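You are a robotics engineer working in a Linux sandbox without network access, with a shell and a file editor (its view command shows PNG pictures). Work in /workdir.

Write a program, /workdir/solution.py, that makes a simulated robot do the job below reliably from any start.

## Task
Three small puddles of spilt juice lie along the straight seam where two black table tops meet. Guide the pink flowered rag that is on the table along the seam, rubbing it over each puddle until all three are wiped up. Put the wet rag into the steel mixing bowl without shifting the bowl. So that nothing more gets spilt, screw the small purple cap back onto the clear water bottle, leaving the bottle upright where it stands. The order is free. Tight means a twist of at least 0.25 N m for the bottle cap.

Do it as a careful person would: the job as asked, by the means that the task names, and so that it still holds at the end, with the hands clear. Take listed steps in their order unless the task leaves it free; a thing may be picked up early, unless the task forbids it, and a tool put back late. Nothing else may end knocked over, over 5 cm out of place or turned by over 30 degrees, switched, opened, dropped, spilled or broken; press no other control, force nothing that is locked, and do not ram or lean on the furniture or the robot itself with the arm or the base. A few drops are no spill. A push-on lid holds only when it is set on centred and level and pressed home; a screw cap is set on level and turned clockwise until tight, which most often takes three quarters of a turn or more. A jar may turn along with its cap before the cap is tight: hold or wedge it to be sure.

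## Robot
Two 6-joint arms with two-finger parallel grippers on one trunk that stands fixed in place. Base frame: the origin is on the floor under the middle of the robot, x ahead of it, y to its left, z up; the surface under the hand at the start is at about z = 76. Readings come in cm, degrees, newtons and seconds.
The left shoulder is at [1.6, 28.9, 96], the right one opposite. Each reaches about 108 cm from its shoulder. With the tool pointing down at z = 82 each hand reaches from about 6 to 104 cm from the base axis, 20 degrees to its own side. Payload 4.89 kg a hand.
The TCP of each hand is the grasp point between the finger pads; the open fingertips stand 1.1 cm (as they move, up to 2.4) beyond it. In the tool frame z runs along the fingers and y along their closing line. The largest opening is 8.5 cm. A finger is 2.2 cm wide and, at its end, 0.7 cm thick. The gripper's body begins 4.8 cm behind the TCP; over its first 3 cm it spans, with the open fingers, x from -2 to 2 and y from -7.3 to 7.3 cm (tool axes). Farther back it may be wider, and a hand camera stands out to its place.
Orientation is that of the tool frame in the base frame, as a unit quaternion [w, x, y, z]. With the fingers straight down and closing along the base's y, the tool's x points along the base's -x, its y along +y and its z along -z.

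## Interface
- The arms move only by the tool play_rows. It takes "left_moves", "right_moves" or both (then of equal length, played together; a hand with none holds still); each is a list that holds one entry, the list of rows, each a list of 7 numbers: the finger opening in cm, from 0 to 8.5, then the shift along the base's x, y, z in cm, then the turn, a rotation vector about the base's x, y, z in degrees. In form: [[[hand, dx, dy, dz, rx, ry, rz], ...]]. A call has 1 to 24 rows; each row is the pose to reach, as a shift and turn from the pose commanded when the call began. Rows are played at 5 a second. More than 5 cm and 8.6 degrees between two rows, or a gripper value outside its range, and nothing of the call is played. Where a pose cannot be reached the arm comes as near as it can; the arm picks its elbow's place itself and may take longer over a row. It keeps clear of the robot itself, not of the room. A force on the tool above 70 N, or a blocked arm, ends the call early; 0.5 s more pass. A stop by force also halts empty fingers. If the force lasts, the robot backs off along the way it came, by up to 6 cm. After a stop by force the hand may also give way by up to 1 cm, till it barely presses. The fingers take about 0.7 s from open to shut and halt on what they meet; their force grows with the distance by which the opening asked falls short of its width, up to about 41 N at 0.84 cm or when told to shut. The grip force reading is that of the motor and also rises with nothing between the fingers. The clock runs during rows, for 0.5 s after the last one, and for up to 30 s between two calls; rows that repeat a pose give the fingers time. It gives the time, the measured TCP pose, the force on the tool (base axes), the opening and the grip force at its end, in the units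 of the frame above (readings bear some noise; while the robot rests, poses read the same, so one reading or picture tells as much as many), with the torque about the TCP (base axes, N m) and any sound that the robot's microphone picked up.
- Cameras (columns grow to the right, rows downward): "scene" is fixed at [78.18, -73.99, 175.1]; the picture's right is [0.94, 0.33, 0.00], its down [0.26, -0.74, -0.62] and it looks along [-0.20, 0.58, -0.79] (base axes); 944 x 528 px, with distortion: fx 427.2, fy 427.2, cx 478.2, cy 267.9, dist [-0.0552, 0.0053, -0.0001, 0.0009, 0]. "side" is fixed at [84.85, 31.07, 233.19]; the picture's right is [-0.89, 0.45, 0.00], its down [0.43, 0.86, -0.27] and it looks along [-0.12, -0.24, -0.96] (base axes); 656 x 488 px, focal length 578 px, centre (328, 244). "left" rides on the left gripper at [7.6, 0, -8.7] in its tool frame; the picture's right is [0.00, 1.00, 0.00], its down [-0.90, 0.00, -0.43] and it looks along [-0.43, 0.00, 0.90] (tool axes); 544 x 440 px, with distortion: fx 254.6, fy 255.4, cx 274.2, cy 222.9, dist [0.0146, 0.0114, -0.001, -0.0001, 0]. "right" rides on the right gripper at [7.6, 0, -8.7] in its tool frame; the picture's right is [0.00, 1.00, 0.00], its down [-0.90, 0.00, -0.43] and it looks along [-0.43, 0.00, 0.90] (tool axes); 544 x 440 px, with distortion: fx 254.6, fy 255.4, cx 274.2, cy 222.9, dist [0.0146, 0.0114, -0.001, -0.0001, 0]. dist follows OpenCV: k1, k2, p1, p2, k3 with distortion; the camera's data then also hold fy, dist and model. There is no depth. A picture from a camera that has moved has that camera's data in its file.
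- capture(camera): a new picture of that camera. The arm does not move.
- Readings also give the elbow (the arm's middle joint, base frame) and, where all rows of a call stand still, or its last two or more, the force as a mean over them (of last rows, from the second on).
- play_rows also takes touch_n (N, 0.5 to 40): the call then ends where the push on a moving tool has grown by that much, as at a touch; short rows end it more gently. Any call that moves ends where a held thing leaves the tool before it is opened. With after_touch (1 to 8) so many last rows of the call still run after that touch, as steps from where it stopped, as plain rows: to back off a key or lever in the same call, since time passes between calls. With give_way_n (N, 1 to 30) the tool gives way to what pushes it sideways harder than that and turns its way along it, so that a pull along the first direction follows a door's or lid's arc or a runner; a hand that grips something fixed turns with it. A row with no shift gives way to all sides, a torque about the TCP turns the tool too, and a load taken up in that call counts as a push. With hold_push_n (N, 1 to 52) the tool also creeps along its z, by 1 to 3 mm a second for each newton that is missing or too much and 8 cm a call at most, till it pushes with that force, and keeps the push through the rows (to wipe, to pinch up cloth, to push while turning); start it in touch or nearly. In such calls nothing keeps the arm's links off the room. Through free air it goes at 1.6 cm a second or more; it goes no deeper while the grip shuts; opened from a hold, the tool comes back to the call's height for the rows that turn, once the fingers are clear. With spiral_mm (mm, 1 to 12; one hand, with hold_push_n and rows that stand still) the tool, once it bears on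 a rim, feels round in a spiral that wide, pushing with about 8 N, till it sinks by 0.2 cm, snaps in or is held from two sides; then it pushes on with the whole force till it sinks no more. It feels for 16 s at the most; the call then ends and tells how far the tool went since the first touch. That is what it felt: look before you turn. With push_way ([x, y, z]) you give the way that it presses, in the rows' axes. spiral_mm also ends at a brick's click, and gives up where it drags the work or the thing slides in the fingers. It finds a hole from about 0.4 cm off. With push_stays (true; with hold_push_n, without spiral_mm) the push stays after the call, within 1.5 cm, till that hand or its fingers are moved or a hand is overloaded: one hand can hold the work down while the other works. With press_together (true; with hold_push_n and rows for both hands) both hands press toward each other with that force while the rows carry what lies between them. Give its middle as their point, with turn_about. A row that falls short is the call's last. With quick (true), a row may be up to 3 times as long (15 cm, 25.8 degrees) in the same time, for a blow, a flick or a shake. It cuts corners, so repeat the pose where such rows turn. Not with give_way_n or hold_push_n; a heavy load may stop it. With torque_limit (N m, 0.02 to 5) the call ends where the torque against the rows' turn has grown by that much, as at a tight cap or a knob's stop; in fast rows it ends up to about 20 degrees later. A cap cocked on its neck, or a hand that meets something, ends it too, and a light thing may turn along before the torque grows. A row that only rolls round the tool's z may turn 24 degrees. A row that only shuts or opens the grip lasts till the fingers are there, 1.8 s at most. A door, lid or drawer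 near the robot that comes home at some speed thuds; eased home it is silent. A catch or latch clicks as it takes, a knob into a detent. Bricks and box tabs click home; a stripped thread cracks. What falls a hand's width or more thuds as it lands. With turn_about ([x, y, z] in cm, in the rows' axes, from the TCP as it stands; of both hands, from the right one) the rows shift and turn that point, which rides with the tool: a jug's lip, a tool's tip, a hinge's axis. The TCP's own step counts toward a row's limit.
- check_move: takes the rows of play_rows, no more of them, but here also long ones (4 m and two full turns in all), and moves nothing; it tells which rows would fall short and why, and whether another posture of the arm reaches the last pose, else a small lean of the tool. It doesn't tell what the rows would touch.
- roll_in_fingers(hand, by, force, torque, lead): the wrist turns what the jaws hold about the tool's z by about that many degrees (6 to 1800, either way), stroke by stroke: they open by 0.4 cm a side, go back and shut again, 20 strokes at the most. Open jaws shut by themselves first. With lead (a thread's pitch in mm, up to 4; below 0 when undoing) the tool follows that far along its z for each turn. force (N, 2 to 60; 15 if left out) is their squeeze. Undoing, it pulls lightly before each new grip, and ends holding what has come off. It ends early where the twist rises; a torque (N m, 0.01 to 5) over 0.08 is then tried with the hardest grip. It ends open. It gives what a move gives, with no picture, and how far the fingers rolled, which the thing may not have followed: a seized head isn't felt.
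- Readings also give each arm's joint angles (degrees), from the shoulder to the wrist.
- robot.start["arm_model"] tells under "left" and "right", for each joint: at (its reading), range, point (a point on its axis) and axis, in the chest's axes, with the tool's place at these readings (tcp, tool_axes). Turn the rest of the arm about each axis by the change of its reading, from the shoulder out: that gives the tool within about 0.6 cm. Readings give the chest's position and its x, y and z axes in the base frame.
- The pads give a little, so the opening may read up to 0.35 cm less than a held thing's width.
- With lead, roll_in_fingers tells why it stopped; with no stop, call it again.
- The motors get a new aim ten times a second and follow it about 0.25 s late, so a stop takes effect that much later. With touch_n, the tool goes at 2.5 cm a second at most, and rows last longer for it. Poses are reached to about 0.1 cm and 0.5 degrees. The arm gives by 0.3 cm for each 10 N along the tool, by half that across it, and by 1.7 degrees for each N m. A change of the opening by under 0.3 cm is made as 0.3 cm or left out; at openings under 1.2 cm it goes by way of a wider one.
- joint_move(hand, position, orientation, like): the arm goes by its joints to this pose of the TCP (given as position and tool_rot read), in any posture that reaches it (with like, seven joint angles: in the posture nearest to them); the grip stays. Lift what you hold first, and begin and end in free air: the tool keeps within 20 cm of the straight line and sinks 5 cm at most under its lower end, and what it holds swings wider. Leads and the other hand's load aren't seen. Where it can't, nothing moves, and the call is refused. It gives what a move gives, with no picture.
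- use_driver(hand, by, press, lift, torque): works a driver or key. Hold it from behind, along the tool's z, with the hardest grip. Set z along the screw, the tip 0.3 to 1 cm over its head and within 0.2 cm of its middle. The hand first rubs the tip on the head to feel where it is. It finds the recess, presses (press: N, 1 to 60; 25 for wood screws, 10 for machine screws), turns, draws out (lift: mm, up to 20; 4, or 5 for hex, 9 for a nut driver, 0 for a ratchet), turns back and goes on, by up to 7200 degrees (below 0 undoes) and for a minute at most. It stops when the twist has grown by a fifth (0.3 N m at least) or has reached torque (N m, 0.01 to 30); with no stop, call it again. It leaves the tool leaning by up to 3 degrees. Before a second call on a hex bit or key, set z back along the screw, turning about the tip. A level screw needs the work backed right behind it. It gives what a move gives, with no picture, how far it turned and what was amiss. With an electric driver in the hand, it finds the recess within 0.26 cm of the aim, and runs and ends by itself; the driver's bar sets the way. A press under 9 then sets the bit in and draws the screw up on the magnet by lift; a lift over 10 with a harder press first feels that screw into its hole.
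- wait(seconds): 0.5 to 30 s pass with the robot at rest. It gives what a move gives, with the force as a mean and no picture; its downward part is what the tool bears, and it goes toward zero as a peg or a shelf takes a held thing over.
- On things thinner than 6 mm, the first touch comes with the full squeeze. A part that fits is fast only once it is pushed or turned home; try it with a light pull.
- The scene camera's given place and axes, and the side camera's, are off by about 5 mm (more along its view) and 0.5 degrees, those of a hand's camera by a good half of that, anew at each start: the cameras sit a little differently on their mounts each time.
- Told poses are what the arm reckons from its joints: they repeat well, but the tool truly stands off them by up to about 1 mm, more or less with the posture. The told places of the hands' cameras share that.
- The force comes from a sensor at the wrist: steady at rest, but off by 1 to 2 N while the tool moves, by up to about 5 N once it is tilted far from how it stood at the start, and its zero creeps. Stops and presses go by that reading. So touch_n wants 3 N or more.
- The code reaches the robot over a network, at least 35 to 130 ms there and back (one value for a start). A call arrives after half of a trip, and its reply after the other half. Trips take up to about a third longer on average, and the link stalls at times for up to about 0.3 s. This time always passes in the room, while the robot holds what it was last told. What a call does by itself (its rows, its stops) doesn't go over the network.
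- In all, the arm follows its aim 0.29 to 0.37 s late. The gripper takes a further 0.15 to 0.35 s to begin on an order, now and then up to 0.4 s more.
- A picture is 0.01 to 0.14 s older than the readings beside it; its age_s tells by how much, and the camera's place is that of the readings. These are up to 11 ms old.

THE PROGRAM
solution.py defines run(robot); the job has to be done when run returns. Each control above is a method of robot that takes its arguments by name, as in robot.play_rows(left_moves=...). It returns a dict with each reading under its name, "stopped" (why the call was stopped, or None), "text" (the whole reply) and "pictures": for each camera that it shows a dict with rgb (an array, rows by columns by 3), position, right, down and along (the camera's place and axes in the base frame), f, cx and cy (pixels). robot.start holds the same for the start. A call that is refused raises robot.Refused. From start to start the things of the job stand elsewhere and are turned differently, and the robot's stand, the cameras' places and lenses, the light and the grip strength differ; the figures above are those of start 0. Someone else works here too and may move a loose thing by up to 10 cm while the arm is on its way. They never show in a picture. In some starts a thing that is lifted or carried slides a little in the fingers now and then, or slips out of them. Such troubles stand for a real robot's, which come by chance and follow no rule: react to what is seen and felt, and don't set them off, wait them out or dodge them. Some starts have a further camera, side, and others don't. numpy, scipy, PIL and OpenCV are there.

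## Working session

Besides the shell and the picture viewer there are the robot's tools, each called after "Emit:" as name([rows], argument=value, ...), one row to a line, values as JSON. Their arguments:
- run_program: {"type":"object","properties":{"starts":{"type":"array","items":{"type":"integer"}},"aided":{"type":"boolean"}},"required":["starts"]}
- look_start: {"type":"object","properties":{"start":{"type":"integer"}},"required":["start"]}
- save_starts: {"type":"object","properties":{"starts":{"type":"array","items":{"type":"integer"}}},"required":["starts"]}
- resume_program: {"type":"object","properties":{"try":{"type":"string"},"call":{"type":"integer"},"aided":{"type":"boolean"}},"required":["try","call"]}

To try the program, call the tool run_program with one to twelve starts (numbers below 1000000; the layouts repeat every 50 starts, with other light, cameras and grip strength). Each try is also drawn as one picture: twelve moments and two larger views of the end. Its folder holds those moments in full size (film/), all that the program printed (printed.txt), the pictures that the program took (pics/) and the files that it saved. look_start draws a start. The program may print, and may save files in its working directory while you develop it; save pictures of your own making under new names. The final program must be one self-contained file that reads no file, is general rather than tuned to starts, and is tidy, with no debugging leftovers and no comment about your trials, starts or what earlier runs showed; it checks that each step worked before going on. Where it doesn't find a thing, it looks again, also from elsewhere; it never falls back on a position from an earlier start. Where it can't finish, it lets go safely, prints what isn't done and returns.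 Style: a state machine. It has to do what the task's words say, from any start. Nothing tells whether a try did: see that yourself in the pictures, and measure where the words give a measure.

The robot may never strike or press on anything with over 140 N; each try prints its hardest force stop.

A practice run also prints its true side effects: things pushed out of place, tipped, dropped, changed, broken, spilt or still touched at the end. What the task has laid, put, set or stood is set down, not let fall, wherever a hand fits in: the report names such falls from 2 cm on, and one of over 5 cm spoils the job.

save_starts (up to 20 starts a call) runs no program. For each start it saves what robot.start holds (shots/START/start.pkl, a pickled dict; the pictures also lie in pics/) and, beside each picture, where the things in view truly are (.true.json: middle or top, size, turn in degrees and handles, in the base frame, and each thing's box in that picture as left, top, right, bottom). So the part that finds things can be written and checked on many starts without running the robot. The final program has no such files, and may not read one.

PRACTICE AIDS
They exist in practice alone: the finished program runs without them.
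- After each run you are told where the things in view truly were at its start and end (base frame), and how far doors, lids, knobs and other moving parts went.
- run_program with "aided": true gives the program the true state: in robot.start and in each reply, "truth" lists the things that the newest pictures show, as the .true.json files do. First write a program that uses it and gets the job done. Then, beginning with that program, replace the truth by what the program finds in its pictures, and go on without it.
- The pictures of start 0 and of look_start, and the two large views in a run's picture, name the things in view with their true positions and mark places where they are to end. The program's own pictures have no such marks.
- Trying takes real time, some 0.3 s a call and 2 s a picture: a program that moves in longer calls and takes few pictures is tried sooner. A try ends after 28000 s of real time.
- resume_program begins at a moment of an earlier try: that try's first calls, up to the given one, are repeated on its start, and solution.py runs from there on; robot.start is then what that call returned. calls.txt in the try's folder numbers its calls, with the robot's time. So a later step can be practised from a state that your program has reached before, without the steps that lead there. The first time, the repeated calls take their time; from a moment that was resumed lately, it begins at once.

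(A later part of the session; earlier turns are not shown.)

```bash
cd /workdir && mkdir -p dev && cat > dev/common.py <<'EOF'
import pickle, json, glob, numpy as np, cv2, os
def load(n):
    s=pickle.load(open(f'/workdir/shots/{n}/start.pkl','rb'))
    t={}
    for f in glob.glob(f'/workdir/shots/{n}/pics/*.true.json'):
        for th in json.load(open(f))['things']:
            t[th['name']]=th
    return s,t
def pics(s):
    return s['pictures'] if 'pictures' in s else {k:s[k] for k in ('scene','side','left','right') if k in s}
def save(name,rgb): cv2.imwrite(name,cv2.cvtColor(np.ascontiguousarray(rgb),cv2.COLOR_RGB2BGR))
def sheet(ims,cols):
    h=max(i.shape[0] for i in ims);w=max(i.shape[1] for i in ims)
    rows=(len(ims)+cols-1)//cols
    S=np.zeros((rows*h,cols*w,3),np.uint8)
    for k,i in enumerate(ims):
        S[k//cols*h:k//cols*h+i.shape[0],k%cols*w:k%cols*w+i.shape[1]]=i
    return S
EOF
cd dev && python3 -c "
from common import *
for n in range(40):
    s,t=load(n)
    P=pics(s)
    print(n,list(P), 'L',s['left_position'],'R',s['right_position'],'sc',P['scene']['position'],P['scene']['rgb'].shape, P['left']['rgb'].shape, round(P['left']['f']))
    print('    ',{k:(v['centre'],v.get('size'),v.get('lies_open')) for k,v in t.items()})
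s,t=load(0); print(s.keys())
"
```

```text
0 ['scene', 'right', 'left', 'side'] L [45.06, 14.78, 122.65] R [54.98, -39.19, 119.72] sc [ 78.18 -73.99 175.1 ] (528, 944, 3) (440, 544, 3) 255
     {'spare flowered rag': ([91.3, -47.1, 76.7], None, 0.41), 'steel mixing bowl': ([60.2, -11.1, 82.2], [26.0, 25.6, 12.5], None), 'water bottle': ([87.2, 36.1, 87.8], [6.1, 5.9, 23.5], None), 'bucket lid': ([55.6, 45.3, 103.8], [28.6, 28.6, 4.3], None)}
1 ['scene', 'right', 'left', 'side'] L [53.19, 17.64, 114.12] R [50.46, -24.46, 116.21] sc [133.16 -26.29 167.64] (528, 944, 3) (440, 544, 3) 255
     {'spare flowered rag': ([91.3, -42.1, 76.7], None, 0.41), 'steel mixing bowl': ([63.9, -5.5, 82.2], [26.0, 25.6, 12.5], None), 'water bottle': ([87.2, 41.1, 87.8], [6.1, 5.9, 23.5], None), 'bucket lid': ([55.6, 50.3, 103.8], [28.6, 28.6, 4.3], None), 'bottle cap': ([57.0, 22.0, 76.7], [3.1, 3.0, 1.4], None), 'red bucket': ([55.6, 50.3, 88.8], [26.8, 26.1, 25.5], None), 'birthday candle pack': ([76.7, 20.8, 76.9], [8.2, 19.6, 1.8], None)}
2 ['scene', 'right', 'left', 'side'] L [51.63, 21.69, 121.49] R [49.63, -25.95, 119.56] sc [ 81.1  -78.16 164.27] (528, 944, 3) (440, 544, 3) 255
     {'spare flowered rag': ([91.3, -42.1, 76.7], None, 0.41), 'steel mixing bowl': ([63.2, -7.7, 82.2], [26.0, 25.6, 12.5], None), 'water bottle': ([87.2, 41.1, 87.8], [6.1, 5.9, 23.5], None), 'bucket lid': ([55.6, 50.3, 103.8], [28.6, 28.6, 4.3], None), 'bottle cap': ([57.0, 22.0, 76.7], [3.1, 3.0, 1.4], None)}
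3 ['scene', 'right', 'left', 'side'] L [53.79, 15.8, 114.91] R [59.61, -44.84, 115.43] sc [132.43 -24.17 213.43] (528, 944, 3) (440, 544, 3) 255
     {'spare flowered rag': ([86.3, -47.1, 76.7], None, 0.41), 'steel mixing bowl': ([54.4, -11.8, 82.2], [26.0, 25.6, 12.5], None), 'water bottle': ([82.2, 36.1, 87.8], [6.1, 5.9, 23.5], None), 'bucket lid': ([50.6, 45.3, 103.8], [28.6, 28.6, 4.3], None), 'bottle cap': ([52.0, 17.0, 76.7], [3.1, 3.0, 1.4], None), 'red bucket': ([50.6, 45.3, 88.8], [26.8, 26.1, 25.5], None), 'birthday candle pack': ([71.7, 15.8, 76.9], [8.2, 19.6, 1.8], None)}
4 ['scene', 'right', 'left', 'side'] L [53.62, 16.43, 116.8] R [48.61, -27.96, 120.64] sc [159.02 -27.04 192.44] (528, 944, 3) (440, 544, 3) 255
     {'spare flowered rag': ([91.3, -42.1, 76.7], None, 0.41), 'steel mixing bowl': ([70.5, -10.7, 82.2], [26.0, 25.6, 12.5], None), 'water bottle': ([87.2, 41.1, 87.8], [6.1, 5.9, 23.5], None), 'bucket lid': ([55.6, 50.3, 103.8], [28.6, 28.6, 4.3], None), 'bottle cap': ([57.0, 22.0, 76.7], [3.1, 3.0, 1.4], None)}
5 ['scene', 'right', 'left', 'side'] L [46.19, 10.69, 119.84] R [60.87, -36.01, 116.71] sc [132.06 -91.61 173.38] (528, 944, 3) (440, 544, 3) 255
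     {'spare flowered rag': ([91.3, -42.1, 76.7], None, 0.41), 'steel mixing bowl': ([65.4, -11.6, 82.2], [26.0, 25.6, 12.5], None), 'water bottle': ([87.2, 41.1, 87.8], [6.1, 5.9, 23.5], None), 'bucket lid': ([55.6, 50.3, 103.8], [28.6, 28.6, 4.3], None)}
6 ['scene', 'right', 'left', 'side'] L [53.33, 17.37, 116.87] R [50.37, -24.63, 114.35] sc [ 98.08 -58.15 178.96] (528, 944, 3) (440, 544, 3) 255
     {'spare flowered rag': ([96.3, -42.1, 76.7], None, 0.41), 'steel mixing bowl': ([66.6, 0.6, 82.2], [26.0, 25.6, 12.5], None), 'water bottle': ([92.2, 41.1, 87.8], [6.1, 5.9, 23.5], None), 'bucket lid': ([60.6, 50.3, 103.8], [28.6, 28.6, 4.3], None), 'bottle cap': ([62.0, 22.0, 76.7], [3.1, 3.0, 1.4], None)}
7 ['scene', 'right', 'left', 'side'] L [50.62, 24.12, 122.77] R [44.76, -15.84, 120.68] sc [109.25 -65.13 156.84] (528, 944, 3) (440, 544, 3) 255
     {'spare flowered rag': ([91.3, -37.1, 76.7], None, 0.41), 'steel mixing bowl': ([57.1, -3.9, 82.2], [26.0, 25.6, 12.5], None), 'water bottle': ([87.2, 46.1, 87.8], [6.1, 5.9, 23.5], None), 'bucket lid': ([55.6, 55.3, 103.8], [28.6, 28.6, 4.3], None)}
8 ['scene', 'right', 'left', 'side'] L [49.67, 25.87, 115.15] R [48.97, -27.26, 114.08] sc [112.14  51.8  181.05] (528, 944, 3) (440, 544, 3) 255
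     {'spare flowered rag': ([96.3, -37.1, 76.7], None, 0.41), 'steel mixing bowl': ([64.7, 0.1, 82.2], [26.0, 25.6, 12.5], None), 'water bottle': ([92.2, 46.1, 87.8], [6.1, 5.9, 23.5], None), 'bucket lid': ([60.6, 55.3, 103.8], [28.6, 28.6, 4.3], None), 'bottle cap': ([62.0, 27.0, 76.7], [3.1, 3.0, 1.4], None), 'red bucket': ([60.6, 55.3, 88.8], [26.8, 26.1, 25.5], None)}
9 ['scene', 'right', 'left', 'side'] L [53.37, 17.22, 114.54] R [58.09, -29.18, 115.83] sc [119.53 -74.2  199.37] (528, 944, 3) (440, 544, 3) 255
     {'spare flowered rag': ([96.3, -37.1, 76.7], None, 0.41), 'steel mixing bowl': ([61.9, -0.2, 82.2], [26.0, 25.6, 12.5], None), 'water bottle': ([92.2, 46.1, 87.8], [6.1, 5.9, 23.5], None), 'bottle cap': ([62.0, 27.0, 76.7], [3.1, 3.0, 1.4], None), 'bucket lid': ([60.6, 55.3, 103.8], [28.6, 28.6, 4.3], None)}
10 ['scene', 'right', 'left', 'side'] L [45.88, 12.03, 120.95] R [53.87, -29.11, 120.95] sc [103.41 -67.19 172.94] (528, 944, 3) (440, 544, 3) 255
     {'spare flowered rag': ([96.3, -47.1, 76.7], None, 0.41), 'steel mixing bowl': ([66.6, -8.8, 82.2], [26.0, 25.6, 12.5], None), 'water bottle': ([92.2, 36.1, 87.8], [6.1, 5.9, 23.5], None), 'bucket lid': ([60.6, 45.3, 103.8], [28.6, 28.6, 4.3], None)}
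11 ['scene', 'right', 'left', 'side'] L [46.18, 10.8, 119.04] R [58.27, -42.7, 118.35] sc [ 88.46  51.42 184.29] (528, 944, 3) (440, 544, 3) 255
     {'spare flowered rag': ([91.3, -47.1, 76.7], None, 0.41), 'steel mixing bowl': ([50.3, -14.3, 82.2], [26.0, 25.6, 12.5], None), 'water bottle': ([87.2, 36.1, 87.8], [6.1, 5.9, 23.5], None), 'bucket lid': ([55.6, 45.3, 103.8], [28.6, 28.6, 4.3], None), 'bottle cap': ([57.0, 17.0, 76.7], [3.1, 3.0, 1.4], None)}
12 ['scene', 'right', 'left', 'side'] L [52.67, 19.27, 114.93] R [47.72, -29.39, 118.24] sc [ 90.6  -77.9  212.04] (528, 944, 3) (440, 544, 3) 255
     {'spare flowered rag': ([96.3, -42.1, 76.7], None, 0.41), 'steel mixing bowl': ([58.9, -2.3, 82.2], [26.0, 25.6, 12.5], None), 'water bottle': ([92.2, 41.1, 87.8], [6.1, 5.9, 23.5], None), 'bucket lid': ([60.6, 50.3, 103.8], [28.6, 28.6, 4.3], None), 'bottle cap': ([62.0, 22.0, 76.7], [3.1, 3.0, 1.4], None), 'red bucket': ([60.6, 50.3, 88.8], [26.8, 26.1, 25.5], None)}
13 ['scene', 'right', 'left', 'side'] L [43.47, 19.02, 122.63] R [47.11, -30.34, 122.72] sc [ 86.46 -75.44 167.41] (528, 944, 3) (440, 544, 3) 255
     {'spare flowered rag': ([96.3, -42.1, 76.7], None, 0.41), 'steel mixing bowl': ([70.3, -9.1, 82.2], [26.0, 25.6, 12.5], None), 'water bottle': ([92.2, 41.1, 87.8], [6.1, 5.9, 23.5], None), 'bucket lid': ([60.6, 50.3, 103.8], [28.6, 28.6, 4.3], None)}
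14 ['scene', 'right', 'left', 'side'] L [53.64, 16.4, 114.97] R [48.84, -38.0, 121.11] sc [118.56  21.43 177.92] (528, 944, 3) (440, 544, 3) 255
     {'spare flowered rag': ([86.3, -47.1, 76.7], None, 0.41), 'steel mixing bowl': ([66.0, -17.6, 82.2], [26.0, 25.6, 12.5], None), 'water bottle': ([82.2, 36.1, 87.8], [6.1, 5.9, 23.5], None), 'bucket lid': ([50.6, 45.3, 103.8], [28.6, 28.6, 4.3], None), 'bottle cap': ([52.0, 17.0, 76.7], [3.1, 3.0, 1.4], None), 'red bucket': ([50.6, 45.3, 88.8], [26.8, 26.1, 25.5], None), 'birthday candle pack': ([71.7, 15.9, 76.9], [8.2, 19.6, 1.8], None)}
15 ['scene', 'right', 'left', 'side'] L [51.19, 22.84, 113.44] R [57.35, -31.07, 114.46] sc [  98.81 -107.89  179.46] (528, 944, 3) (440, 544, 3) 255
     {'spare flowered rag': ([96.3, -42.1, 76.7], None, 0.41), 'steel mixing bowl': ([63.3, 1.3, 82.2], [26.0, 25.6, 12.5], None), 'water bottle': ([92.2, 41.1, 87.8], [6.1, 5.9, 23.5], None), 'bucket lid': ([60.6, 50.3, 103.8], [28.6, 28.6, 4.3], None), 'bottle cap': ([62.0, 22.0, 76.7], [3.1, 3.0, 1.4], None), 'red bucket': ([60.6, 50.3, 88.8], [26.8, 26.1, 25.5], None)}
16 ['scene', 'right', 'left', 'side'] L [53.15, 17.72, 117.38] R [51.49, -22.17, 120.65] sc [ 79.33 -73.74 170.01] (528, 944, 3) (440, 544, 3) 255
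     {'spare flowered rag': ([91.3, -42.1, 76.7], None, 0.41), 'steel mixing bowl': ([59.7, -14.9, 82.2], [26.0, 25.6, 12.5], None), 'water bottle': ([87.2, 41.1, 87.8], [6.1, 5.9, 23.5], None), 'bucket lid': ([55.6, 50.3, 103.8], [28.6, 28.6, 4.3], None), 'bottle cap': ([57.0, 22.0, 76.7], [3.1, 3.0, 1.4], None), 'red bucket': ([55.6, 50.3, 88.8], [26.8, 26.1, 25.5], None)}
17 ['scene', 'right', 'left', 'side'] L [54.65, 12.74, 115.69] R [48.74, -27.6, 122.9] sc [108.91 -66.41 164.82] (528, 944, 3) (440, 544, 3) 255
     {'spare flowered rag': ([96.3, -42.1, 76.7], None, 0.41), 'steel mixing bowl': ([60.4, -7.9, 82.2], [26.0, 25.6, 12.5], None), 'water bottle': ([92.2, 41.1, 87.8], [6.1, 5.9, 23.5], None), 'bucket lid': ([60.6, 50.3, 103.8], [28.6, 28.6, 4.3], None), 'bottle cap': ([62.0, 22.0, 76.7], [3.1, 3.0, 1.4], None)}
18 ['scene', 'right', 'left', 'side'] L [50.78, 23.71, 116.2] R [44.59, -16.26, 121.9] sc [123.64  -9.58 180.24] (528, 944, 3) (440, 544, 3) 255
     {'spare flowered rag': ([91.3, -37.1, 76.7], None, 0.41), 'steel mixing bowl': ([51.9, 3.0, 82.2], [26.0, 25.6, 12.5], None), 'water bottle': ([87.2, 46.1, 87.8], [6.1, 5.9, 23.5], None), 'bucket lid': ([55.6, 55.3, 103.8], [28.6, 28.6, 4.3], None), 'bottle cap': ([57.0, 27.0, 76.7], [3.1, 3.0, 1.4], None), 'red bucket': ([55.6, 55.3, 88.8], [26.8, 26.1, 25.5], None)}
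19 ['scene', 'right', 'left', 'side'] L [51.78, 21.48, 117.04] R [51.17, -23.02, 115.12] sc [126.38 -38.39 165.59] (528, 944, 3) (440, 544, 3) 255
     {'spare flowered rag': ([91.3, -37.1, 76.7], None, 0.41), 'steel mixing bowl': ([65.6, -0.4, 82.2], [26.0, 25.6, 12.5], None), 'water bottle': ([87.2, 46.1, 87.8], [6.1, 5.9, 23.5], None), 'bucket lid': ([55.6, 55.3, 103.8], [28.6, 28.6, 4.3], None), 'bottle cap': ([57.0, 27.0, 76.7], [3.1, 3.0, 1.4], None)}
20 ['scene', 'right', 'left', 'side'] L [46.43, 9.69, 117.49] R [49.79, -36.22, 112.84] sc [ 97.23 -72.99 164.9 ] (528, 944, 3) (440, 544, 3) 255
     {'spare flowered rag': ([86.3, -47.1, 76.7], None, 0.41), 'steel mixing bowl': ([50.8, -17.7, 82.2], [26.0, 25.6, 12.5], None), 'water bottle': ([82.2, 36.1, 87.8], [6.1, 5.9, 23.5], None), 'bucket lid': ([50.6, 45.3, 103.8], [28.6, 28.6, 4.3], None), 'bottle cap': ([52.0, 17.0, 76.7], [3.1, 3.0, 1.4], None)}
21 ['scene', 'right', 'left', 'side'] L [51.73, 21.79, 114.47] R [47.42, -29.89, 121.69] sc [135.01  47.2  161.06] (528, 944, 3) (440, 544, 3) 255
     {'spare flowered rag': ([96.3, -42.1, 76.7], None, 0.41), 'steel mixing bowl': ([56.6, -2.1, 82.2], [26.0, 25.6, 12.5], None), 'water bottle': ([92.2, 41.1, 87.8], [6.1, 5.9, 23.5], None), 'bucket lid': ([60.6, 50.3, 103.8], [28.6, 28.6, 4.3], None), 'bottle cap': ([62.0, 22.0, 76.7], [3.1, 3.0, 1.4], None), 'red bucket': ([60.6, 50.3, 88.8], [26.8, 26.1, 25.5], None)}
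22 ['scene', 'right', 'left', 'side'] L [53.25, 17.6, 118.81] R [50.91, -23.39, 123.04] sc [ 98.85 -48.53 179.55] (528, 944, 3) (440, 544, 3) 255
     {'spare flowered rag': ([91.3, -37.1, 76.7], None, 0.41), 'steel mixing bowl': ([69.0, -6.4, 82.2], [26.0, 25.6, 12.5], None), 'water bottle': ([87.2, 46.1, 87.8], [6.1, 5.9, 23.5], None), 'bucket lid': ([55.6, 55.3, 103.8], [28.6, 28.6, 4.3], None), 'bottle cap': ([57.0, 27.0, 76.7], [3.1, 3.0, 1.4], None)}
23 ['scene', 'right', 'left', 'side'] L [51.8, 21.41, 120.49] R [49.57, -26.24, 123.48] sc [101.17 -63.36 214.38] (528, 944, 3) (440, 544, 3) 255
     {'spare flowered rag': ([86.3, -42.1, 76.7], None, 0.41), 'steel mixing bowl': ([57.3, -11.3, 82.2], [26.0, 25.6, 12.5], None), 'water bottle': ([82.2, 41.1, 87.8], [6.1, 5.9, 23.5], None), 'bucket lid': ([50.6, 50.3, 103.8], [28.6, 28.6, 4.3], None), 'bottle cap': ([52.0, 22.0, 76.7], [3.1, 3.0, 1.4], None), 'red bucket': ([50.6, 50.3, 88.8], [26.8, 26.1, 25.5], None)}
24 ['scene', 'right', 'left', 'side'] L [54.69, 12.05, 113.15] R [48.94, -27.32, 123.48] sc [113.41 -64.74 164.62] (528, 944, 3) (440, 544, 3) 255
     {'spare flowered rag': ([91.3, -47.1, 76.7], None, 0.41), 'steel mixing bowl': ([58.6, -11.6, 82.2], [26.0, 25.6, 12.5], None), 'water bottle': ([87.2, 36.1, 87.8], [6.1, 5.9, 23.5], None), 'bucket lid': ([55.6, 45.3, 103.8], [28.6, 28.6, 4.3], None), 'bottle cap': ([57.0, 17.0, 76.7], [3.1, 3.0, 1.4], None), 'birthday candle pack': ([76.7, 15.8, 76.9], [8.2, 19.6, 1.8], None), 'red bucket': ([55.6, 45.3, 88.8], [26.8, 26.1, 25.5], None)}
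25 ['scene', 'right', 'left', 'side'] L [54.3, 14.02, 116.32] R [48.94, -35.16, 112.8] sc [121.99  25.77 181.82] (528, 944, 3) (440, 544, 3) 255
     {'spare flowered rag': ([96.3, -47.1, 76.7], None, 0.41), 'steel mixing bowl': ([56.5, -15.0, 82.2], [26.0, 25.6, 12.5], None), 'water bottle': ([92.2, 36.1, 87.8], [6.1, 5.9, 23.5], None), 'bucket lid': ([60.6, 45.3, 103.8], [28.6, 28.6, 4.3], None), 'bottle cap': ([62.0, 17.0, 76.7], [3.1, 3.0, 1.4], None), 'red bucket': ([60.6, 45.3, 88.8], [26.8, 26.1, 25.5], None)}
26 ['scene', 'right', 'left', 'side'] L [54.41, 13.45, 113.58] R [61.98, -35.96, 112.92] sc [ 84.04  54.51 183.74] (528, 944, 3) (440, 544, 3) 255
     {'spare flowered rag': ([91.3, -47.1, 76.7], None, 0.41), 'steel mixing bowl': ([60.4, -5.7, 82.2], [26.0, 25.6, 12.5], None), 'water bottle': ([87.2, 36.1, 87.8], [6.1, 5.9, 23.5], None), 'bucket lid': ([55.6, 45.3, 103.8], [28.6, 28.6, 4.3], None), 'bottle cap': ([57.0, 17.0, 76.7], [3.1, 3.0, 1.4], None), 'red bucket': ([55.6, 45.3, 88.8], [26.8, 26.1, 25.5], None), 'birthday candle pack': ([76.7, 15.9, 76.9], [8.2, 19.6, 1.8], None)}
27 ['scene', 'right', 'left', 'side'] L [45.55, 13.17, 122.87] R [48.87, -27.44, 122.41] sc [117.45  -7.3  185.46] (528, 944, 3) (440, 544, 3) 255
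     {'spare flowered rag': ([91.3, -37.1, 76.7], None, 0.41), 'steel mixing bowl': ([64.0, -9.9, 82.2], [26.0, 25.6, 12.5], None), 'water bottle': ([87.2, 46.1, 87.8], [6.1, 5.9, 23.5], None)}
28 ['scene', 'right', 'left', 'side'] L [53.42, 16.94, 116.84] R [50.39, -24.48, 121.33] sc [ 90.95 -64.63 176.61] (528, 944, 3) (440, 544, 3) 255
     {'spare flowered rag': ([96.3, -42.1, 76.7], None, 0.41), 'steel mixing bowl': ([59.2, -1.2, 82.2], [26.0, 25.6, 12.5], None), 'water bottle': ([92.2, 41.1, 87.8], [6.1, 5.9, 23.5], None), 'bucket lid': ([60.6, 50.3, 103.8], [28.6, 28.6, 4.3], None), 'bottle cap': ([62.0, 22.0, 76.7], [3.1, 3.0, 1.4], None)}
29 ['scene', 'right', 'left', 'side'] L [58.0, 18.63, 114.12] R [45.0, -15.03, 122.13] sc [113.06 -31.57 180.83] (528, 944, 3) (440, 544, 3) 255
     {'spare flowered rag': ([91.3, -37.1, 76.7], None, 0.41), 'steel mixing bowl': ([63.7, 2.4, 82.2], [26.0, 25.6, 12.5], None), 'water bottle': ([87.2, 46.1, 87.8], [6.1, 5.9, 23.5], None), 'bottle cap': ([57.0, 27.0, 76.7], [3.1, 3.0, 1.4], None), 'bucket lid': ([55.6, 55.3, 103.8], [28.6, 28.6, 4.3], None), 'birthday candle pack': ([76.7, 25.8, 76.9], [8.2, 19.6, 1.8], None)}
30 ['scene', 'right', 'left', 'side'] L [52.62, 19.26, 113.28] R [53.82, -33.92, 114.74] sc [108.35 -60.1  171.81] (528, 944, 3) (440, 544, 3) 255
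     {'spare flowered rag': ([96.3, -42.1, 76.7], None, 0.41), 'steel mixing bowl': ([64.9, -9.7, 82.2], [26.0, 25.6, 12.5], None), 'water bottle': ([92.2, 41.1, 87.8], [6.1, 5.9, 23.5], None), 'bucket lid': ([60.6, 50.3, 103.8], [28.6, 28.6, 4.3], None), 'bottle cap': ([62.0, 22.0, 76.7], [3.1, 3.0, 1.4], None), 'red bucket': ([60.6, 50.3, 88.8], [26.8, 26.1, 25.5], None)}
31 ['scene', 'right', 'left', 'side'] L [55.03, 10.72, 114.14] R [62.41, -32.1, 114.93] sc [116.05  30.25 184.18] (528, 944, 3) (440, 544, 3) 255
     {'spare flowered rag': ([96.3, -47.1, 76.7], None, 0.41), 'steel mixing bowl': ([62.1, -14.4, 82.2], [26.0, 25.6, 12.5], None), 'water bottle': ([92.2, 36.1, 87.8], [6.1, 5.9, 23.5], None), 'bucket lid': ([60.6, 45.3, 103.8], [28.6, 28.6, 4.3], None), 'bottle cap': ([62.0, 17.0, 76.7], [3.1, 3.0, 1.4], None), 'red bucket': ([60.6, 45.3, 88.8], [26.8, 26.1, 25.5], None)}
32 ['scene', 'right', 'left', 'side'] L [53.72, 15.95, 118.22] R [43.84, -18.17, 122.35] sc [104.56  41.46 185.32] (528, 944, 3) (440, 544, 3) 255
     {'spare flowered rag': ([91.3, -42.1, 76.7], None, 0.41), 'steel mixing bowl': ([58.3, -7.4, 82.2], [26.0, 25.6, 12.5], None), 'water bottle': ([87.2, 41.1, 87.8], [6.1, 5.9, 23.5], None), 'bucket lid': ([55.6, 50.3, 103.8], [28.6, 28.6, 4.3], None), 'bottle cap': ([57.0, 22.0, 76.7], [3.1, 3.0, 1.4], None)}
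33 ['scene', 'right', 'left', 'side'] L [44.39, 16.57, 121.27] R [55.9, -33.43, 119.0] sc [ 82.34 -60.93 179.17] (528, 944, 3) (440, 544, 3) 255
     {'spare flowered rag': ([86.3, -42.1, 76.7], None, 0.41), 'steel mixing bowl': ([49.4, -2.8, 82.2], [26.0, 25.6, 12.5], None), 'water bottle': ([82.2, 41.1, 87.8], [6.1, 5.9, 23.5], None), 'bucket lid': ([50.6, 50.3, 103.8], [28.6, 28.6, 4.3], None)}
34 ['scene', 'right', 'left', 'side'] L [53.28, 17.45, 113.34] R [51.75, -32.57, 122.15] sc [127.08  -3.6  183.19] (528, 944, 3) (440, 544, 3) 255
     {'spare flowered rag': ([96.3, -47.1, 76.7], None, 0.41), 'steel mixing bowl': ([67.3, -17.7, 82.2], [26.0, 25.6, 12.5], None), 'water bottle': ([92.2, 36.1, 87.8], [6.1, 5.9, 23.5], None), 'bucket lid': ([60.6, 45.3, 103.8], [28.6, 28.6, 4.3], None), 'bottle cap': ([62.0, 17.0, 76.7], [3.1, 3.0, 1.4], None), 'red bucket': ([60.6, 45.3, 88.8], [26.8, 26.1, 25.5], None)}
35 ['scene', 'right', 'left', 'side'] L [53.75, 15.92, 115.3] R [55.6, -29.53, 118.02] sc [ 88.21  59.2  180.53] (528, 944, 3) (440, 544, 3) 255
     {'spare flowered rag': ([96.3, -47.1, 76.7], None, 0.41), 'steel mixing bowl': ([69.9, -8.7, 82.2], [26.0, 25.6, 12.5], None), 'water bottle': ([92.2, 36.1, 87.8], [6.1, 5.9, 23.5], None), 'bucket lid': ([60.6, 45.3, 103.8], [28.6, 28.6, 4.3], None), 'bottle cap': ([62.0, 17.0, 76.7], [3.1, 3.0, 1.4], None), 'red bucket': ([60.6, 45.3, 88.8], [26.8, 26.1, 25.5], None)}
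36 ['scene', 'right', 'left', 'side'] L [54.93, 11.11, 114.19] R [46.02, -32.02, 122.58] sc [140.21 -45.22 149.73] (528, 944, 3) (440, 544, 3) 255
     {'spare flowered rag': ([91.3, -47.1, 76.7], None, 0.41), 'steel mixing bowl': ([62.7, -9.4, 82.2], [26.0, 25.6, 12.5], None), 'water bottle': ([87.2, 36.1, 87.8], [6.1, 5.9, 23.5], None), 'bucket lid': ([55.6, 45.3, 103.8], [28.6, 28.6, 4.3], None), 'bottle cap': ([57.0, 17.0, 76.7], [3.1, 3.0, 1.4], None), 'birthday candle pack': ([76.7, 15.8, 76.9], [8.2, 19.6, 1.8], None), 'red bucket': ([55.6, 45.3, 88.8], [26.8, 26.1, 25.5], None)}
37 ['scene', 'right', 'left', 'side'] L [53.73, 16.06, 113.69] R [43.6, -18.65, 122.53] sc [  96.64 -115.14  169.42] (528, 944, 3) (440, 544, 3) 255
     {'spare flowered rag': ([96.3, -42.1, 76.7], None, 0.41), 'steel mixing bowl': ([53.1, -3.7, 82.2], [26.0, 25.6, 12.5], None), 'water bottle': ([92.2, 41.1, 87.8], [6.1, 5.9, 23.5], None), 'bucket lid': ([60.6, 50.3, 103.8], [28.6, 28.6, 4.3], None), 'bottle cap': ([62.0, 22.0, 76.7], [3.1, 3.0, 1.4], None), 'red bucket': ([60.6, 50.3, 88.8], [26.8, 26.1, 25.5], None)}
38 ['scene', 'right', 'left', 'side'] L [51.18, 22.73, 121.62] R [50.91, -23.48, 119.63] sc [  87.27 -106.46  177.17] (528, 944, 3) (440, 544, 3) 255
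     {'spare flowered rag': ([91.3, -37.1, 76.7], None, 0.41), 'steel mixing bowl': ([51.5, 1.1, 82.2], [26.0, 25.6, 12.5], None), 'water bottle': ([87.2, 46.1, 87.8], [6.1, 5.9, 23.5], None), 'bucket lid': ([55.6, 55.3, 103.8], [28.6, 28.6, 4.3], None)}
39 ['scene', 'right', 'left', 'side'] L [57.21, 18.69, 115.61] R [53.25, -17.46, 116.81] sc [123.57 -57.37 150.9 ] (528, 944, 3) (440, 544, 3) 255
     {'spare flowered rag': ([91.3, -37.1, 76.7], None, 0.41), 'steel mixing bowl': ([50.3, 5.0, 82.2], [26.0, 25.6, 12.5], None), 'water bottle': ([87.2, 46.1, 87.8], [6.1, 5.9, 23.5], None), 'bucket lid': ([55.6, 55.3, 103.8], [28.6, 28.6, 4.3], None), 'bottle cap': ([57.0, 27.0, 76.7], [3.1, 3.0, 1.4], None), 'birthday candle pack': ([76.7, 25.8, 76.9], [8.2, 19.6, 1.8], None)}
dict_keys(['stopped', 'text', 'time_s', 'left_position', 'left_tool_rot', 'left_contact_force', 'left_ft_torque', 'left_width', 'left_grip_force', 'left_joint angles', 'left_elbow', 'right_position', 'right_tool_rot', 'right_contact_force', 'right_ft_torque', 'right_width', 'right_grip_force', 'right_joint angles', 'right_elbow', 'chest position', 'chest axes', 'pictures', 'arm_model'])
```

```bash
cd /workdir/dev && python3 -c "
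from common import *
L=[load(n) for n in range(50)]
print([n for n in range(50) if 'side' not in pics(L[n][0])])
for cam,sc,cols in (('scene',0.5,4),('left',0.7,4),('right',0.7,4),('side',0.6,4)):
    ims=[cv2.resize(pics(L[n][0])[cam]['rgb'],None,fx=sc,fy=sc,interpolation=cv2.INTER_AREA) for n in range(16)]
    save(f'sheet_{cam}.png',sheet(ims,cols))
for n in range(40,50):
    s,t=L[n]; print(n,s['left_position'],s['right_position'],{k:(v['centre']) for k,v in t.items()})
"
```

```text
[]
40 [53.21, 17.63, 114.13] [51.89, -21.16, 119.93] {'spare flowered rag': [96.3, -37.1, 76.7], 'steel mixing bowl': [57.6, 2.0, 82.2], 'water bottle': [92.2, 46.1, 87.8], 'bottle cap': [62.0, 27.0, 76.7], 'bucket lid': [60.6, 55.3, 103.8]}
41 [44.65, 15.91, 121.63] [58.16, -42.59, 115.58] {'spare flowered rag': [96.3, -47.1, 76.7], 'steel mixing bowl': [61.6, -9.0, 82.2], 'water bottle': [92.2, 36.1, 87.8], 'bucket lid': [60.6, 45.3, 103.8]}
42 [52.25, 20.41, 117.92] [47.02, -30.44, 122.72] {'spare flowered rag': [91.3, -42.1, 76.7], 'steel mixing bowl': [65.6, -11.5, 82.2], 'water bottle': [87.2, 41.1, 87.8], 'bucket lid': [55.6, 50.3, 103.8], 'bottle cap': [57.0, 22.0, 76.7], 'red bucket': [55.6, 50.3, 88.8]}
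43 [50.8, 23.58, 118.78] [55.33, -26.01, 116.84] {'spare flowered rag': [96.3, -37.1, 76.7], 'steel mixing bowl': [58.6, -4.8, 82.2], 'water bottle': [92.2, 46.1, 87.8], 'bucket lid': [60.6, 55.3, 103.8], 'bottle cap': [62.0, 27.0, 76.7]}
44 [45.8, 12.35, 120.35] [45.65, -32.49, 123.22] {'spare flowered rag': [86.3, -47.1, 76.7], 'steel mixing bowl': [60.8, -15.2, 82.2], 'water bottle': [82.2, 36.1, 87.8], 'bucket lid': [50.6, 45.3, 103.8], 'bottle cap': [52.0, 17.0, 76.7]}
45 [46.19, 10.8, 121.45] [51.19, -22.83, 113.91] {'spare flowered rag': [91.3, -42.1, 76.7], 'steel mixing bowl': [71.5, -11.3, 82.2], 'water bottle': [87.2, 41.1, 87.8], 'bucket lid': [55.6, 50.3, 103.8]}
46 [53.75, 15.95, 118.11] [52.24, -20.28, 118.65] {'spare flowered rag': [91.3, -37.1, 76.7], 'steel mixing bowl': [69.8, -4.0, 82.2], 'water bottle': [87.2, 46.1, 87.8], 'bucket lid': [55.6, 55.3, 103.8], 'bottle cap': [57.0, 27.0, 76.7]}
47 [51.01, 23.21, 112.66] [43.29, -19.28, 123.33] {'spare flowered rag': [91.3, -37.1, 76.7], 'steel mixing bowl': [56.5, -7.4, 82.2], 'water bottle': [87.2, 46.1, 87.8], 'bucket lid': [55.6, 55.3, 103.8], 'bottle cap': [57.0, 27.0, 76.7], 'red bucket': [55.6, 55.3, 88.8], 'birthday candle pack': [76.7, 25.9, 76.9]}
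48 [53.13, 17.67, 117.71] [47.68, -29.5, 119.23] {'spare flowered rag': [96.3, -42.1, 76.7], 'steel mixing bowl': [59.2, -9.1, 82.2], 'water bottle': [92.2, 41.1, 87.8], 'bucket lid': [60.6, 50.3, 103.8], 'bottle cap': [62.0, 22.0, 76.7]}
49 [53.2, 17.59, 113.71] [61.45, -25.2, 113.28] {'spare flowered rag': [91.3, -37.1, 76.7], 'steel mixing bowl': [50.2, 5.8, 82.2], 'water bottle': [87.2, 46.1, 87.8], 'bottle cap': [57.0, 27.0, 76.7], 'bucket lid': [55.6, 55.3, 103.8], 'birthday candle pack': [76.7, 25.8, 76.9]}
```

View /workdir/dev/sheet_scene.png

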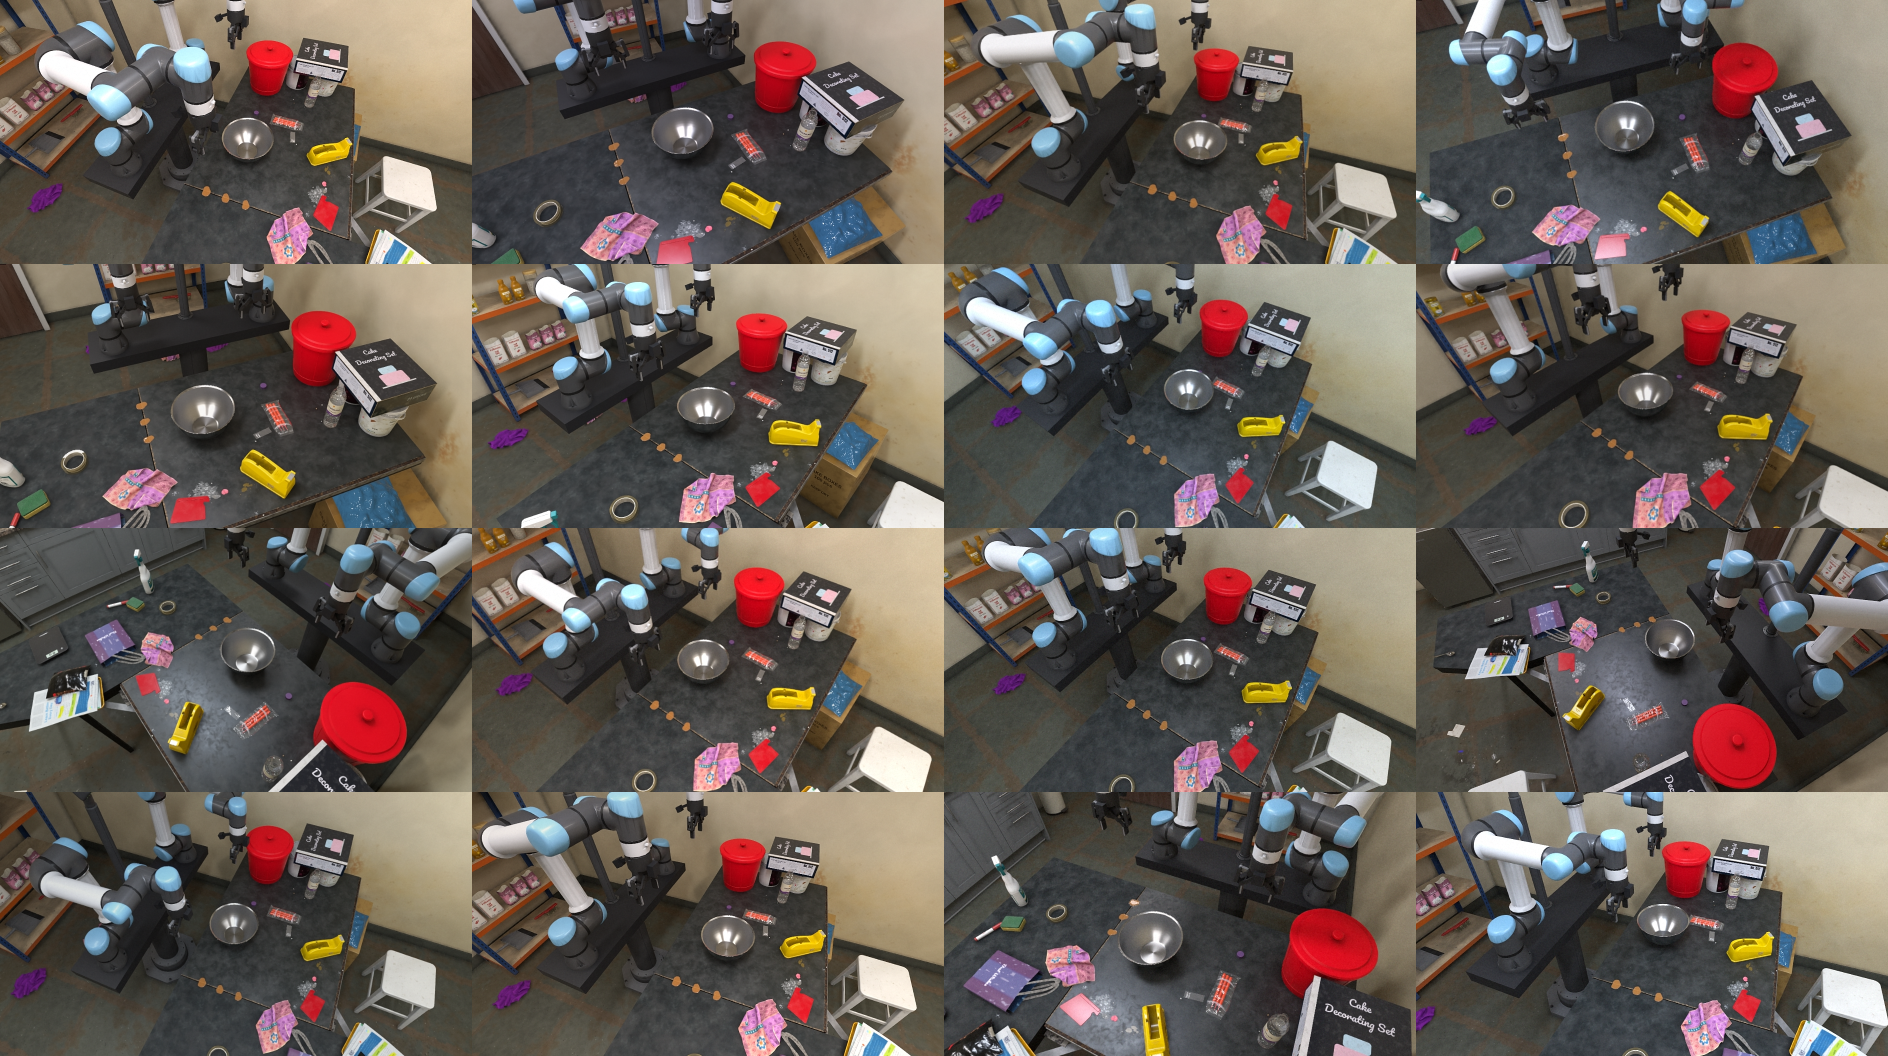

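View /workdir/dev/sheet_right.png

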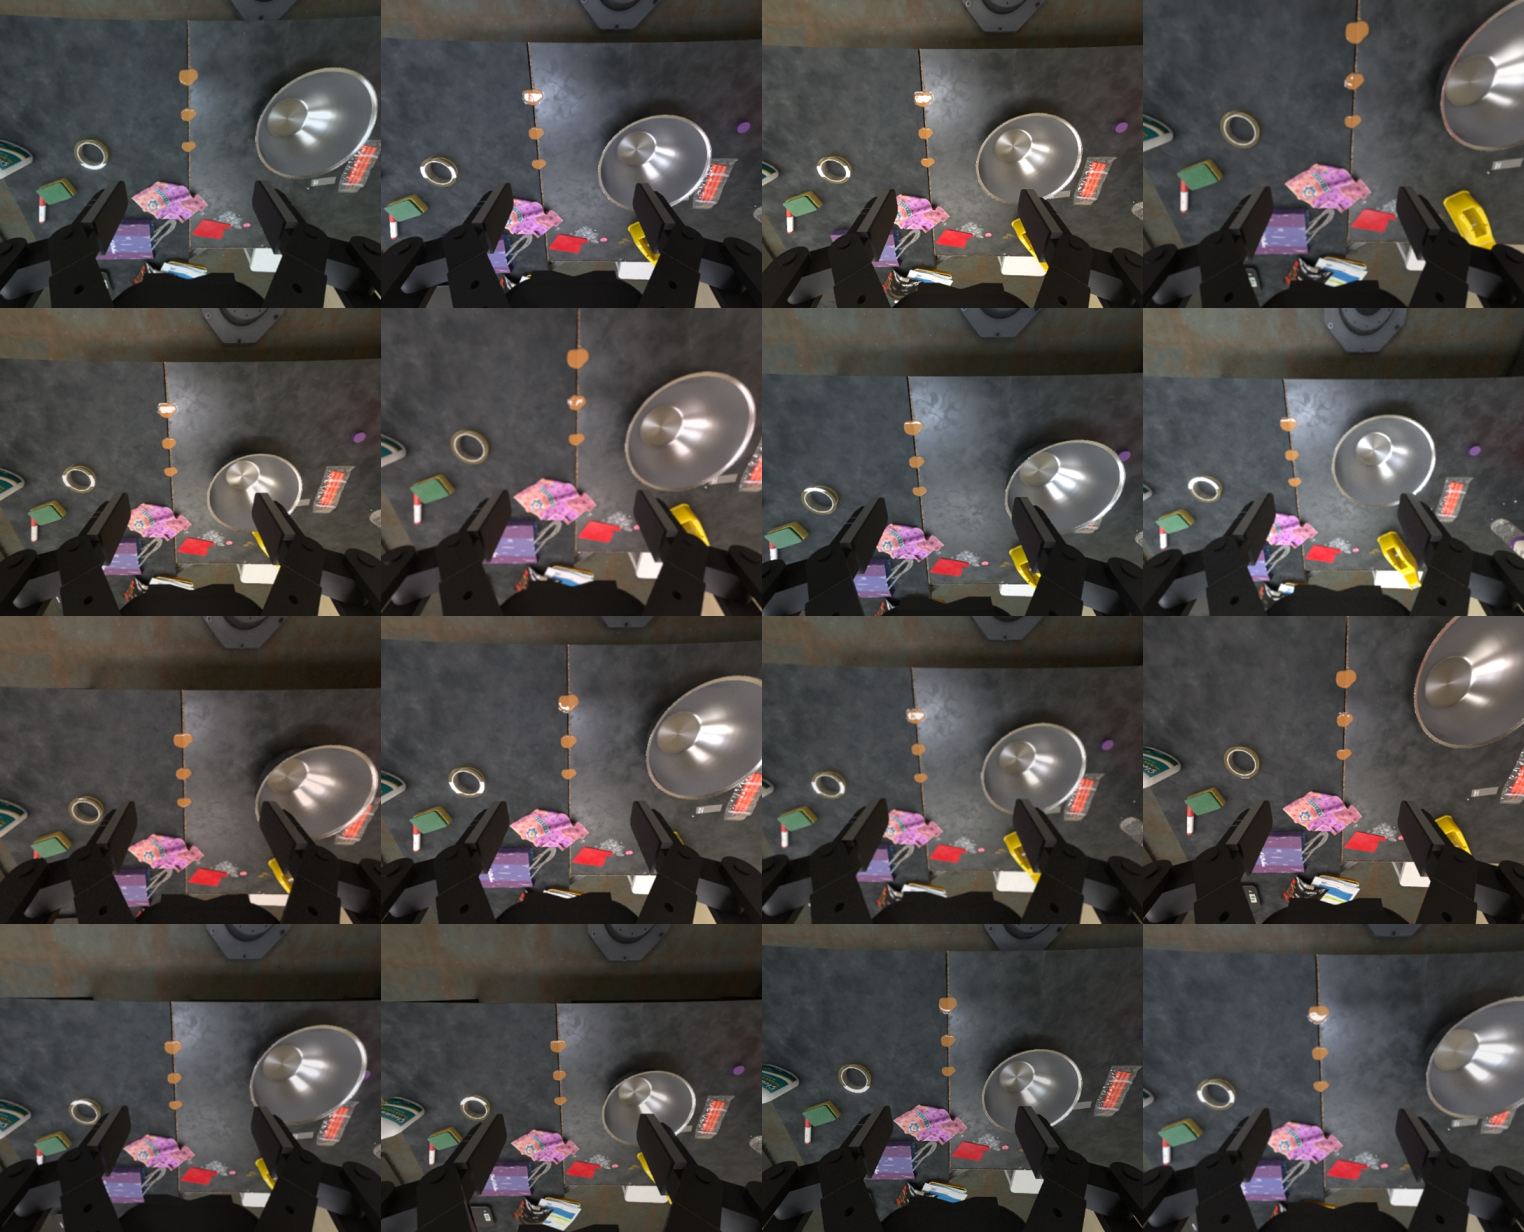

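View /workdir/dev/sheet_left.png

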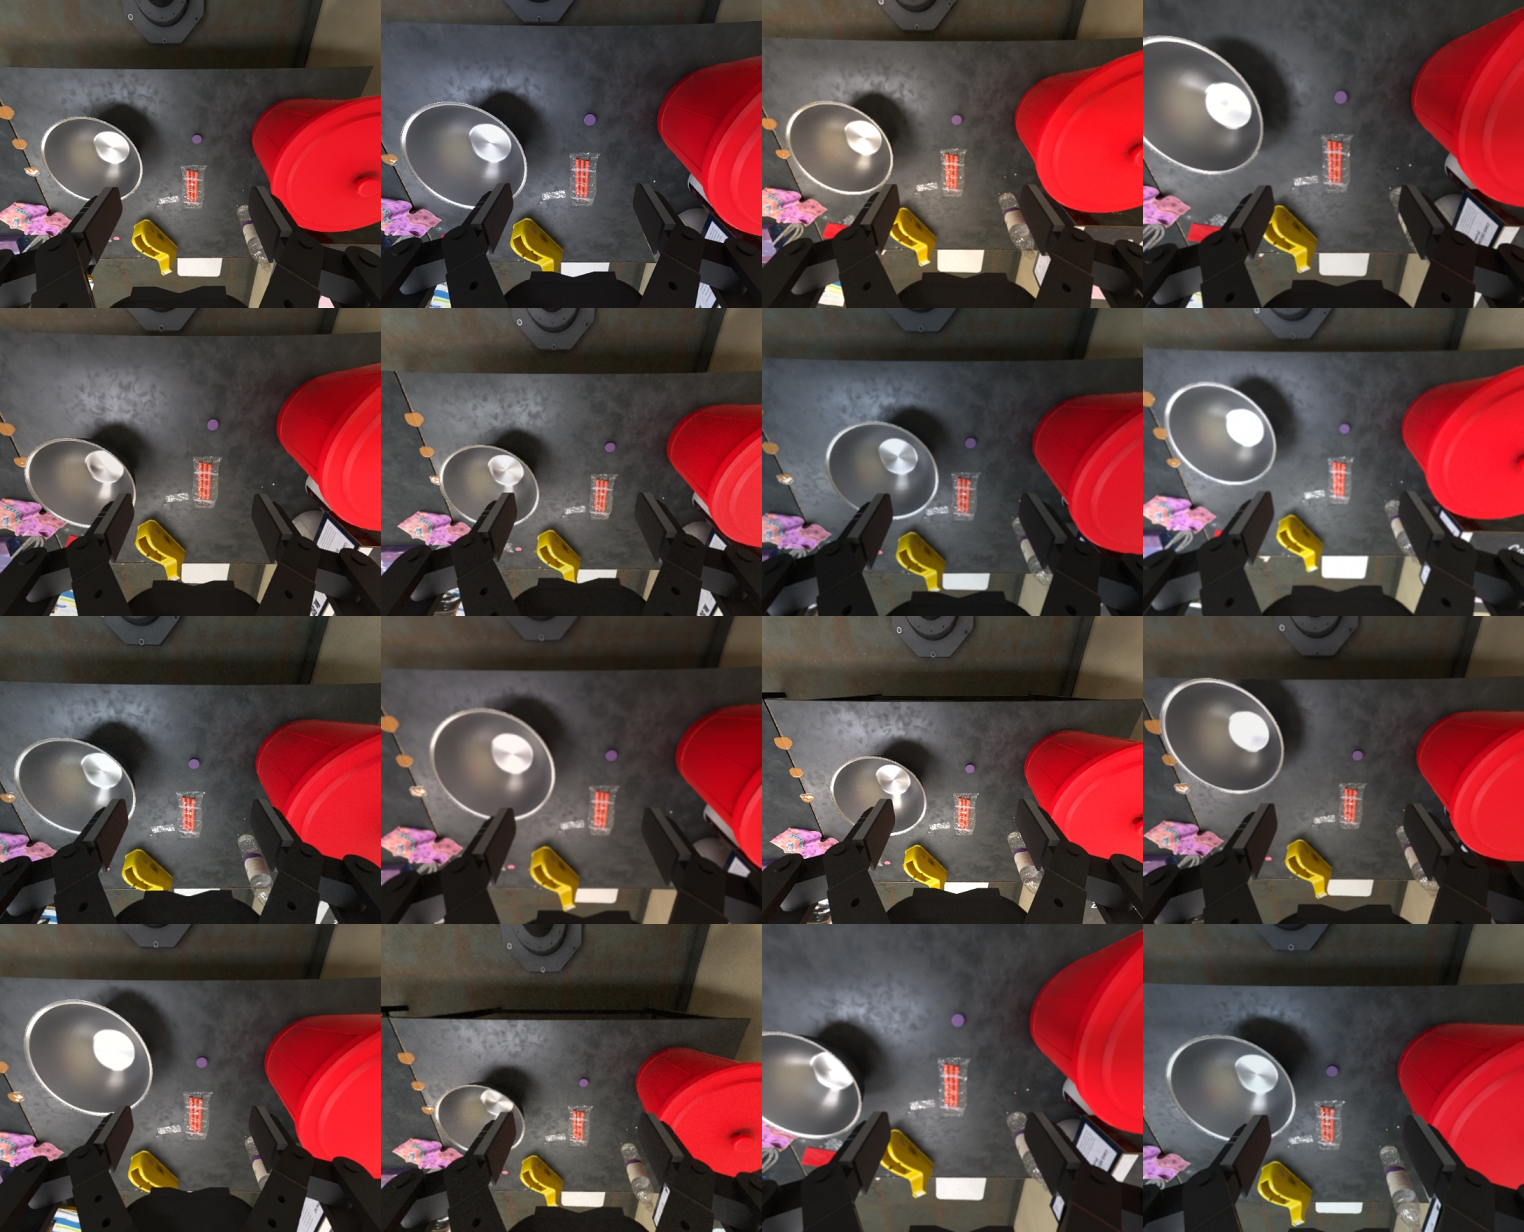

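```bash
cd /workdir/dev && cat >> common.py <<'EOF'
def proj(p,X):
    X=np.atleast_2d(np.asarray(X,float))-p['position']
    z=X@p['along'];x=X@p['right']/z;y=X@p['down']/z
    d=p.get('dist')
    if d is not None:
        k1,k2,p1,p2,k3=d;r2=x*x+y*y;g=1+k1*r2+k2*r2**2+k3*r2**3
        x,y=x*g+2*p1*x*y+p2*(r2+2*x*x),y*g+p1*(r2+2*y*y)+2*p2*x*y
    return np.stack([p['f']*x+p['cx'],p.get('fy',p['f'])*y+p['cy']],1)
def ray(p,uv):
    uv=np.atleast_2d(np.asarray(uv,float))
    K=np.array([[p['f'],0,p['cx']],[0,p.get('fy',p['f']),p['cy']],[0,0,1]])
    d=np.array(p.get('dist',np.zeros(5)),float)
    n=cv2.undistortPoints(uv.reshape(-1,1,2),K,d).reshape(-1,2)
    r=n[:,:1]*np.array(p['right'])+n[:,1:]*np.array(p['down'])+np.array(p['along'])
    return r/np.linalg.norm(r,axis=1,keepdims=True)
def onz(p,uv,z):
    r=ray(p,uv);return p['position']+r*((z-p['position'][2])/r[:,2])[:,None]
def crop(p,X,half,sc):
    u,v=proj(p,X)[0]
    M=np.array([[sc,0,-sc*(u-half)],[0,sc,-sc*(v-half)]])
    return cv2.warpAffine(p['rgb'],M,(int(2*half*sc),int(2*half*sc)),flags=cv2.INTER_CUBIC)
EOF
python3 -c "
from common import *
import collections
ims=[]
for n,c in ((1,'scene'),(4,'scene'),(5,'scene'),(14,'scene'),(0,'side'),(1,'side')):
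    s,t=load(n);ims.append(crop(pics(s)[c],np.array(t['water bottle']['centre'])+[0,5,5],90,3))
save('a.png',sheet(ims,3))
print(set((m,pics(load(n)[0])[c].get('model')) for n in range(50) for m,c in (('sc','scene'),('si','side'),('l','left'),('r','right'))))
for n in range(0,50,4): print(pics(load(n)[0])['side']['position'],pics(load(n)[0])['side']['f'], pics(load(n)[0])['scene']['f'])
"
```

```text
{('l', 'radial'), ('r', 'radial'), ('si', None), ('sc', 'radial')}
[ 84.85  31.07 233.19] 577.9 427.2
[ 78.89   9.42 202.83] 374.4 676.0
[ 63.72  14.36 205.01] 475.8 495.1
[ 76.01  -5.11 204.23] 449.7 558.9
[ 67.67 -11.24 204.02] 409.4 428.4
[ 86.87  26.15 232.74] 583.5 436.5
[ 86.65  27.63 233.66] 591.7 442.2
[ 86.56  11.85 202.03] 381.0 427.4
[ 84.45 -30.81 233.82] 550.5 484.7
[ 84.02  34.84 232.32] 593.8 488.0
[ 90.59  36.03 234.22] 576.3 578.3
[ 77.6   28.21 234.33] 590.7 550.0
[ 59.85   9.86 204.92] 489.3 602.3
```

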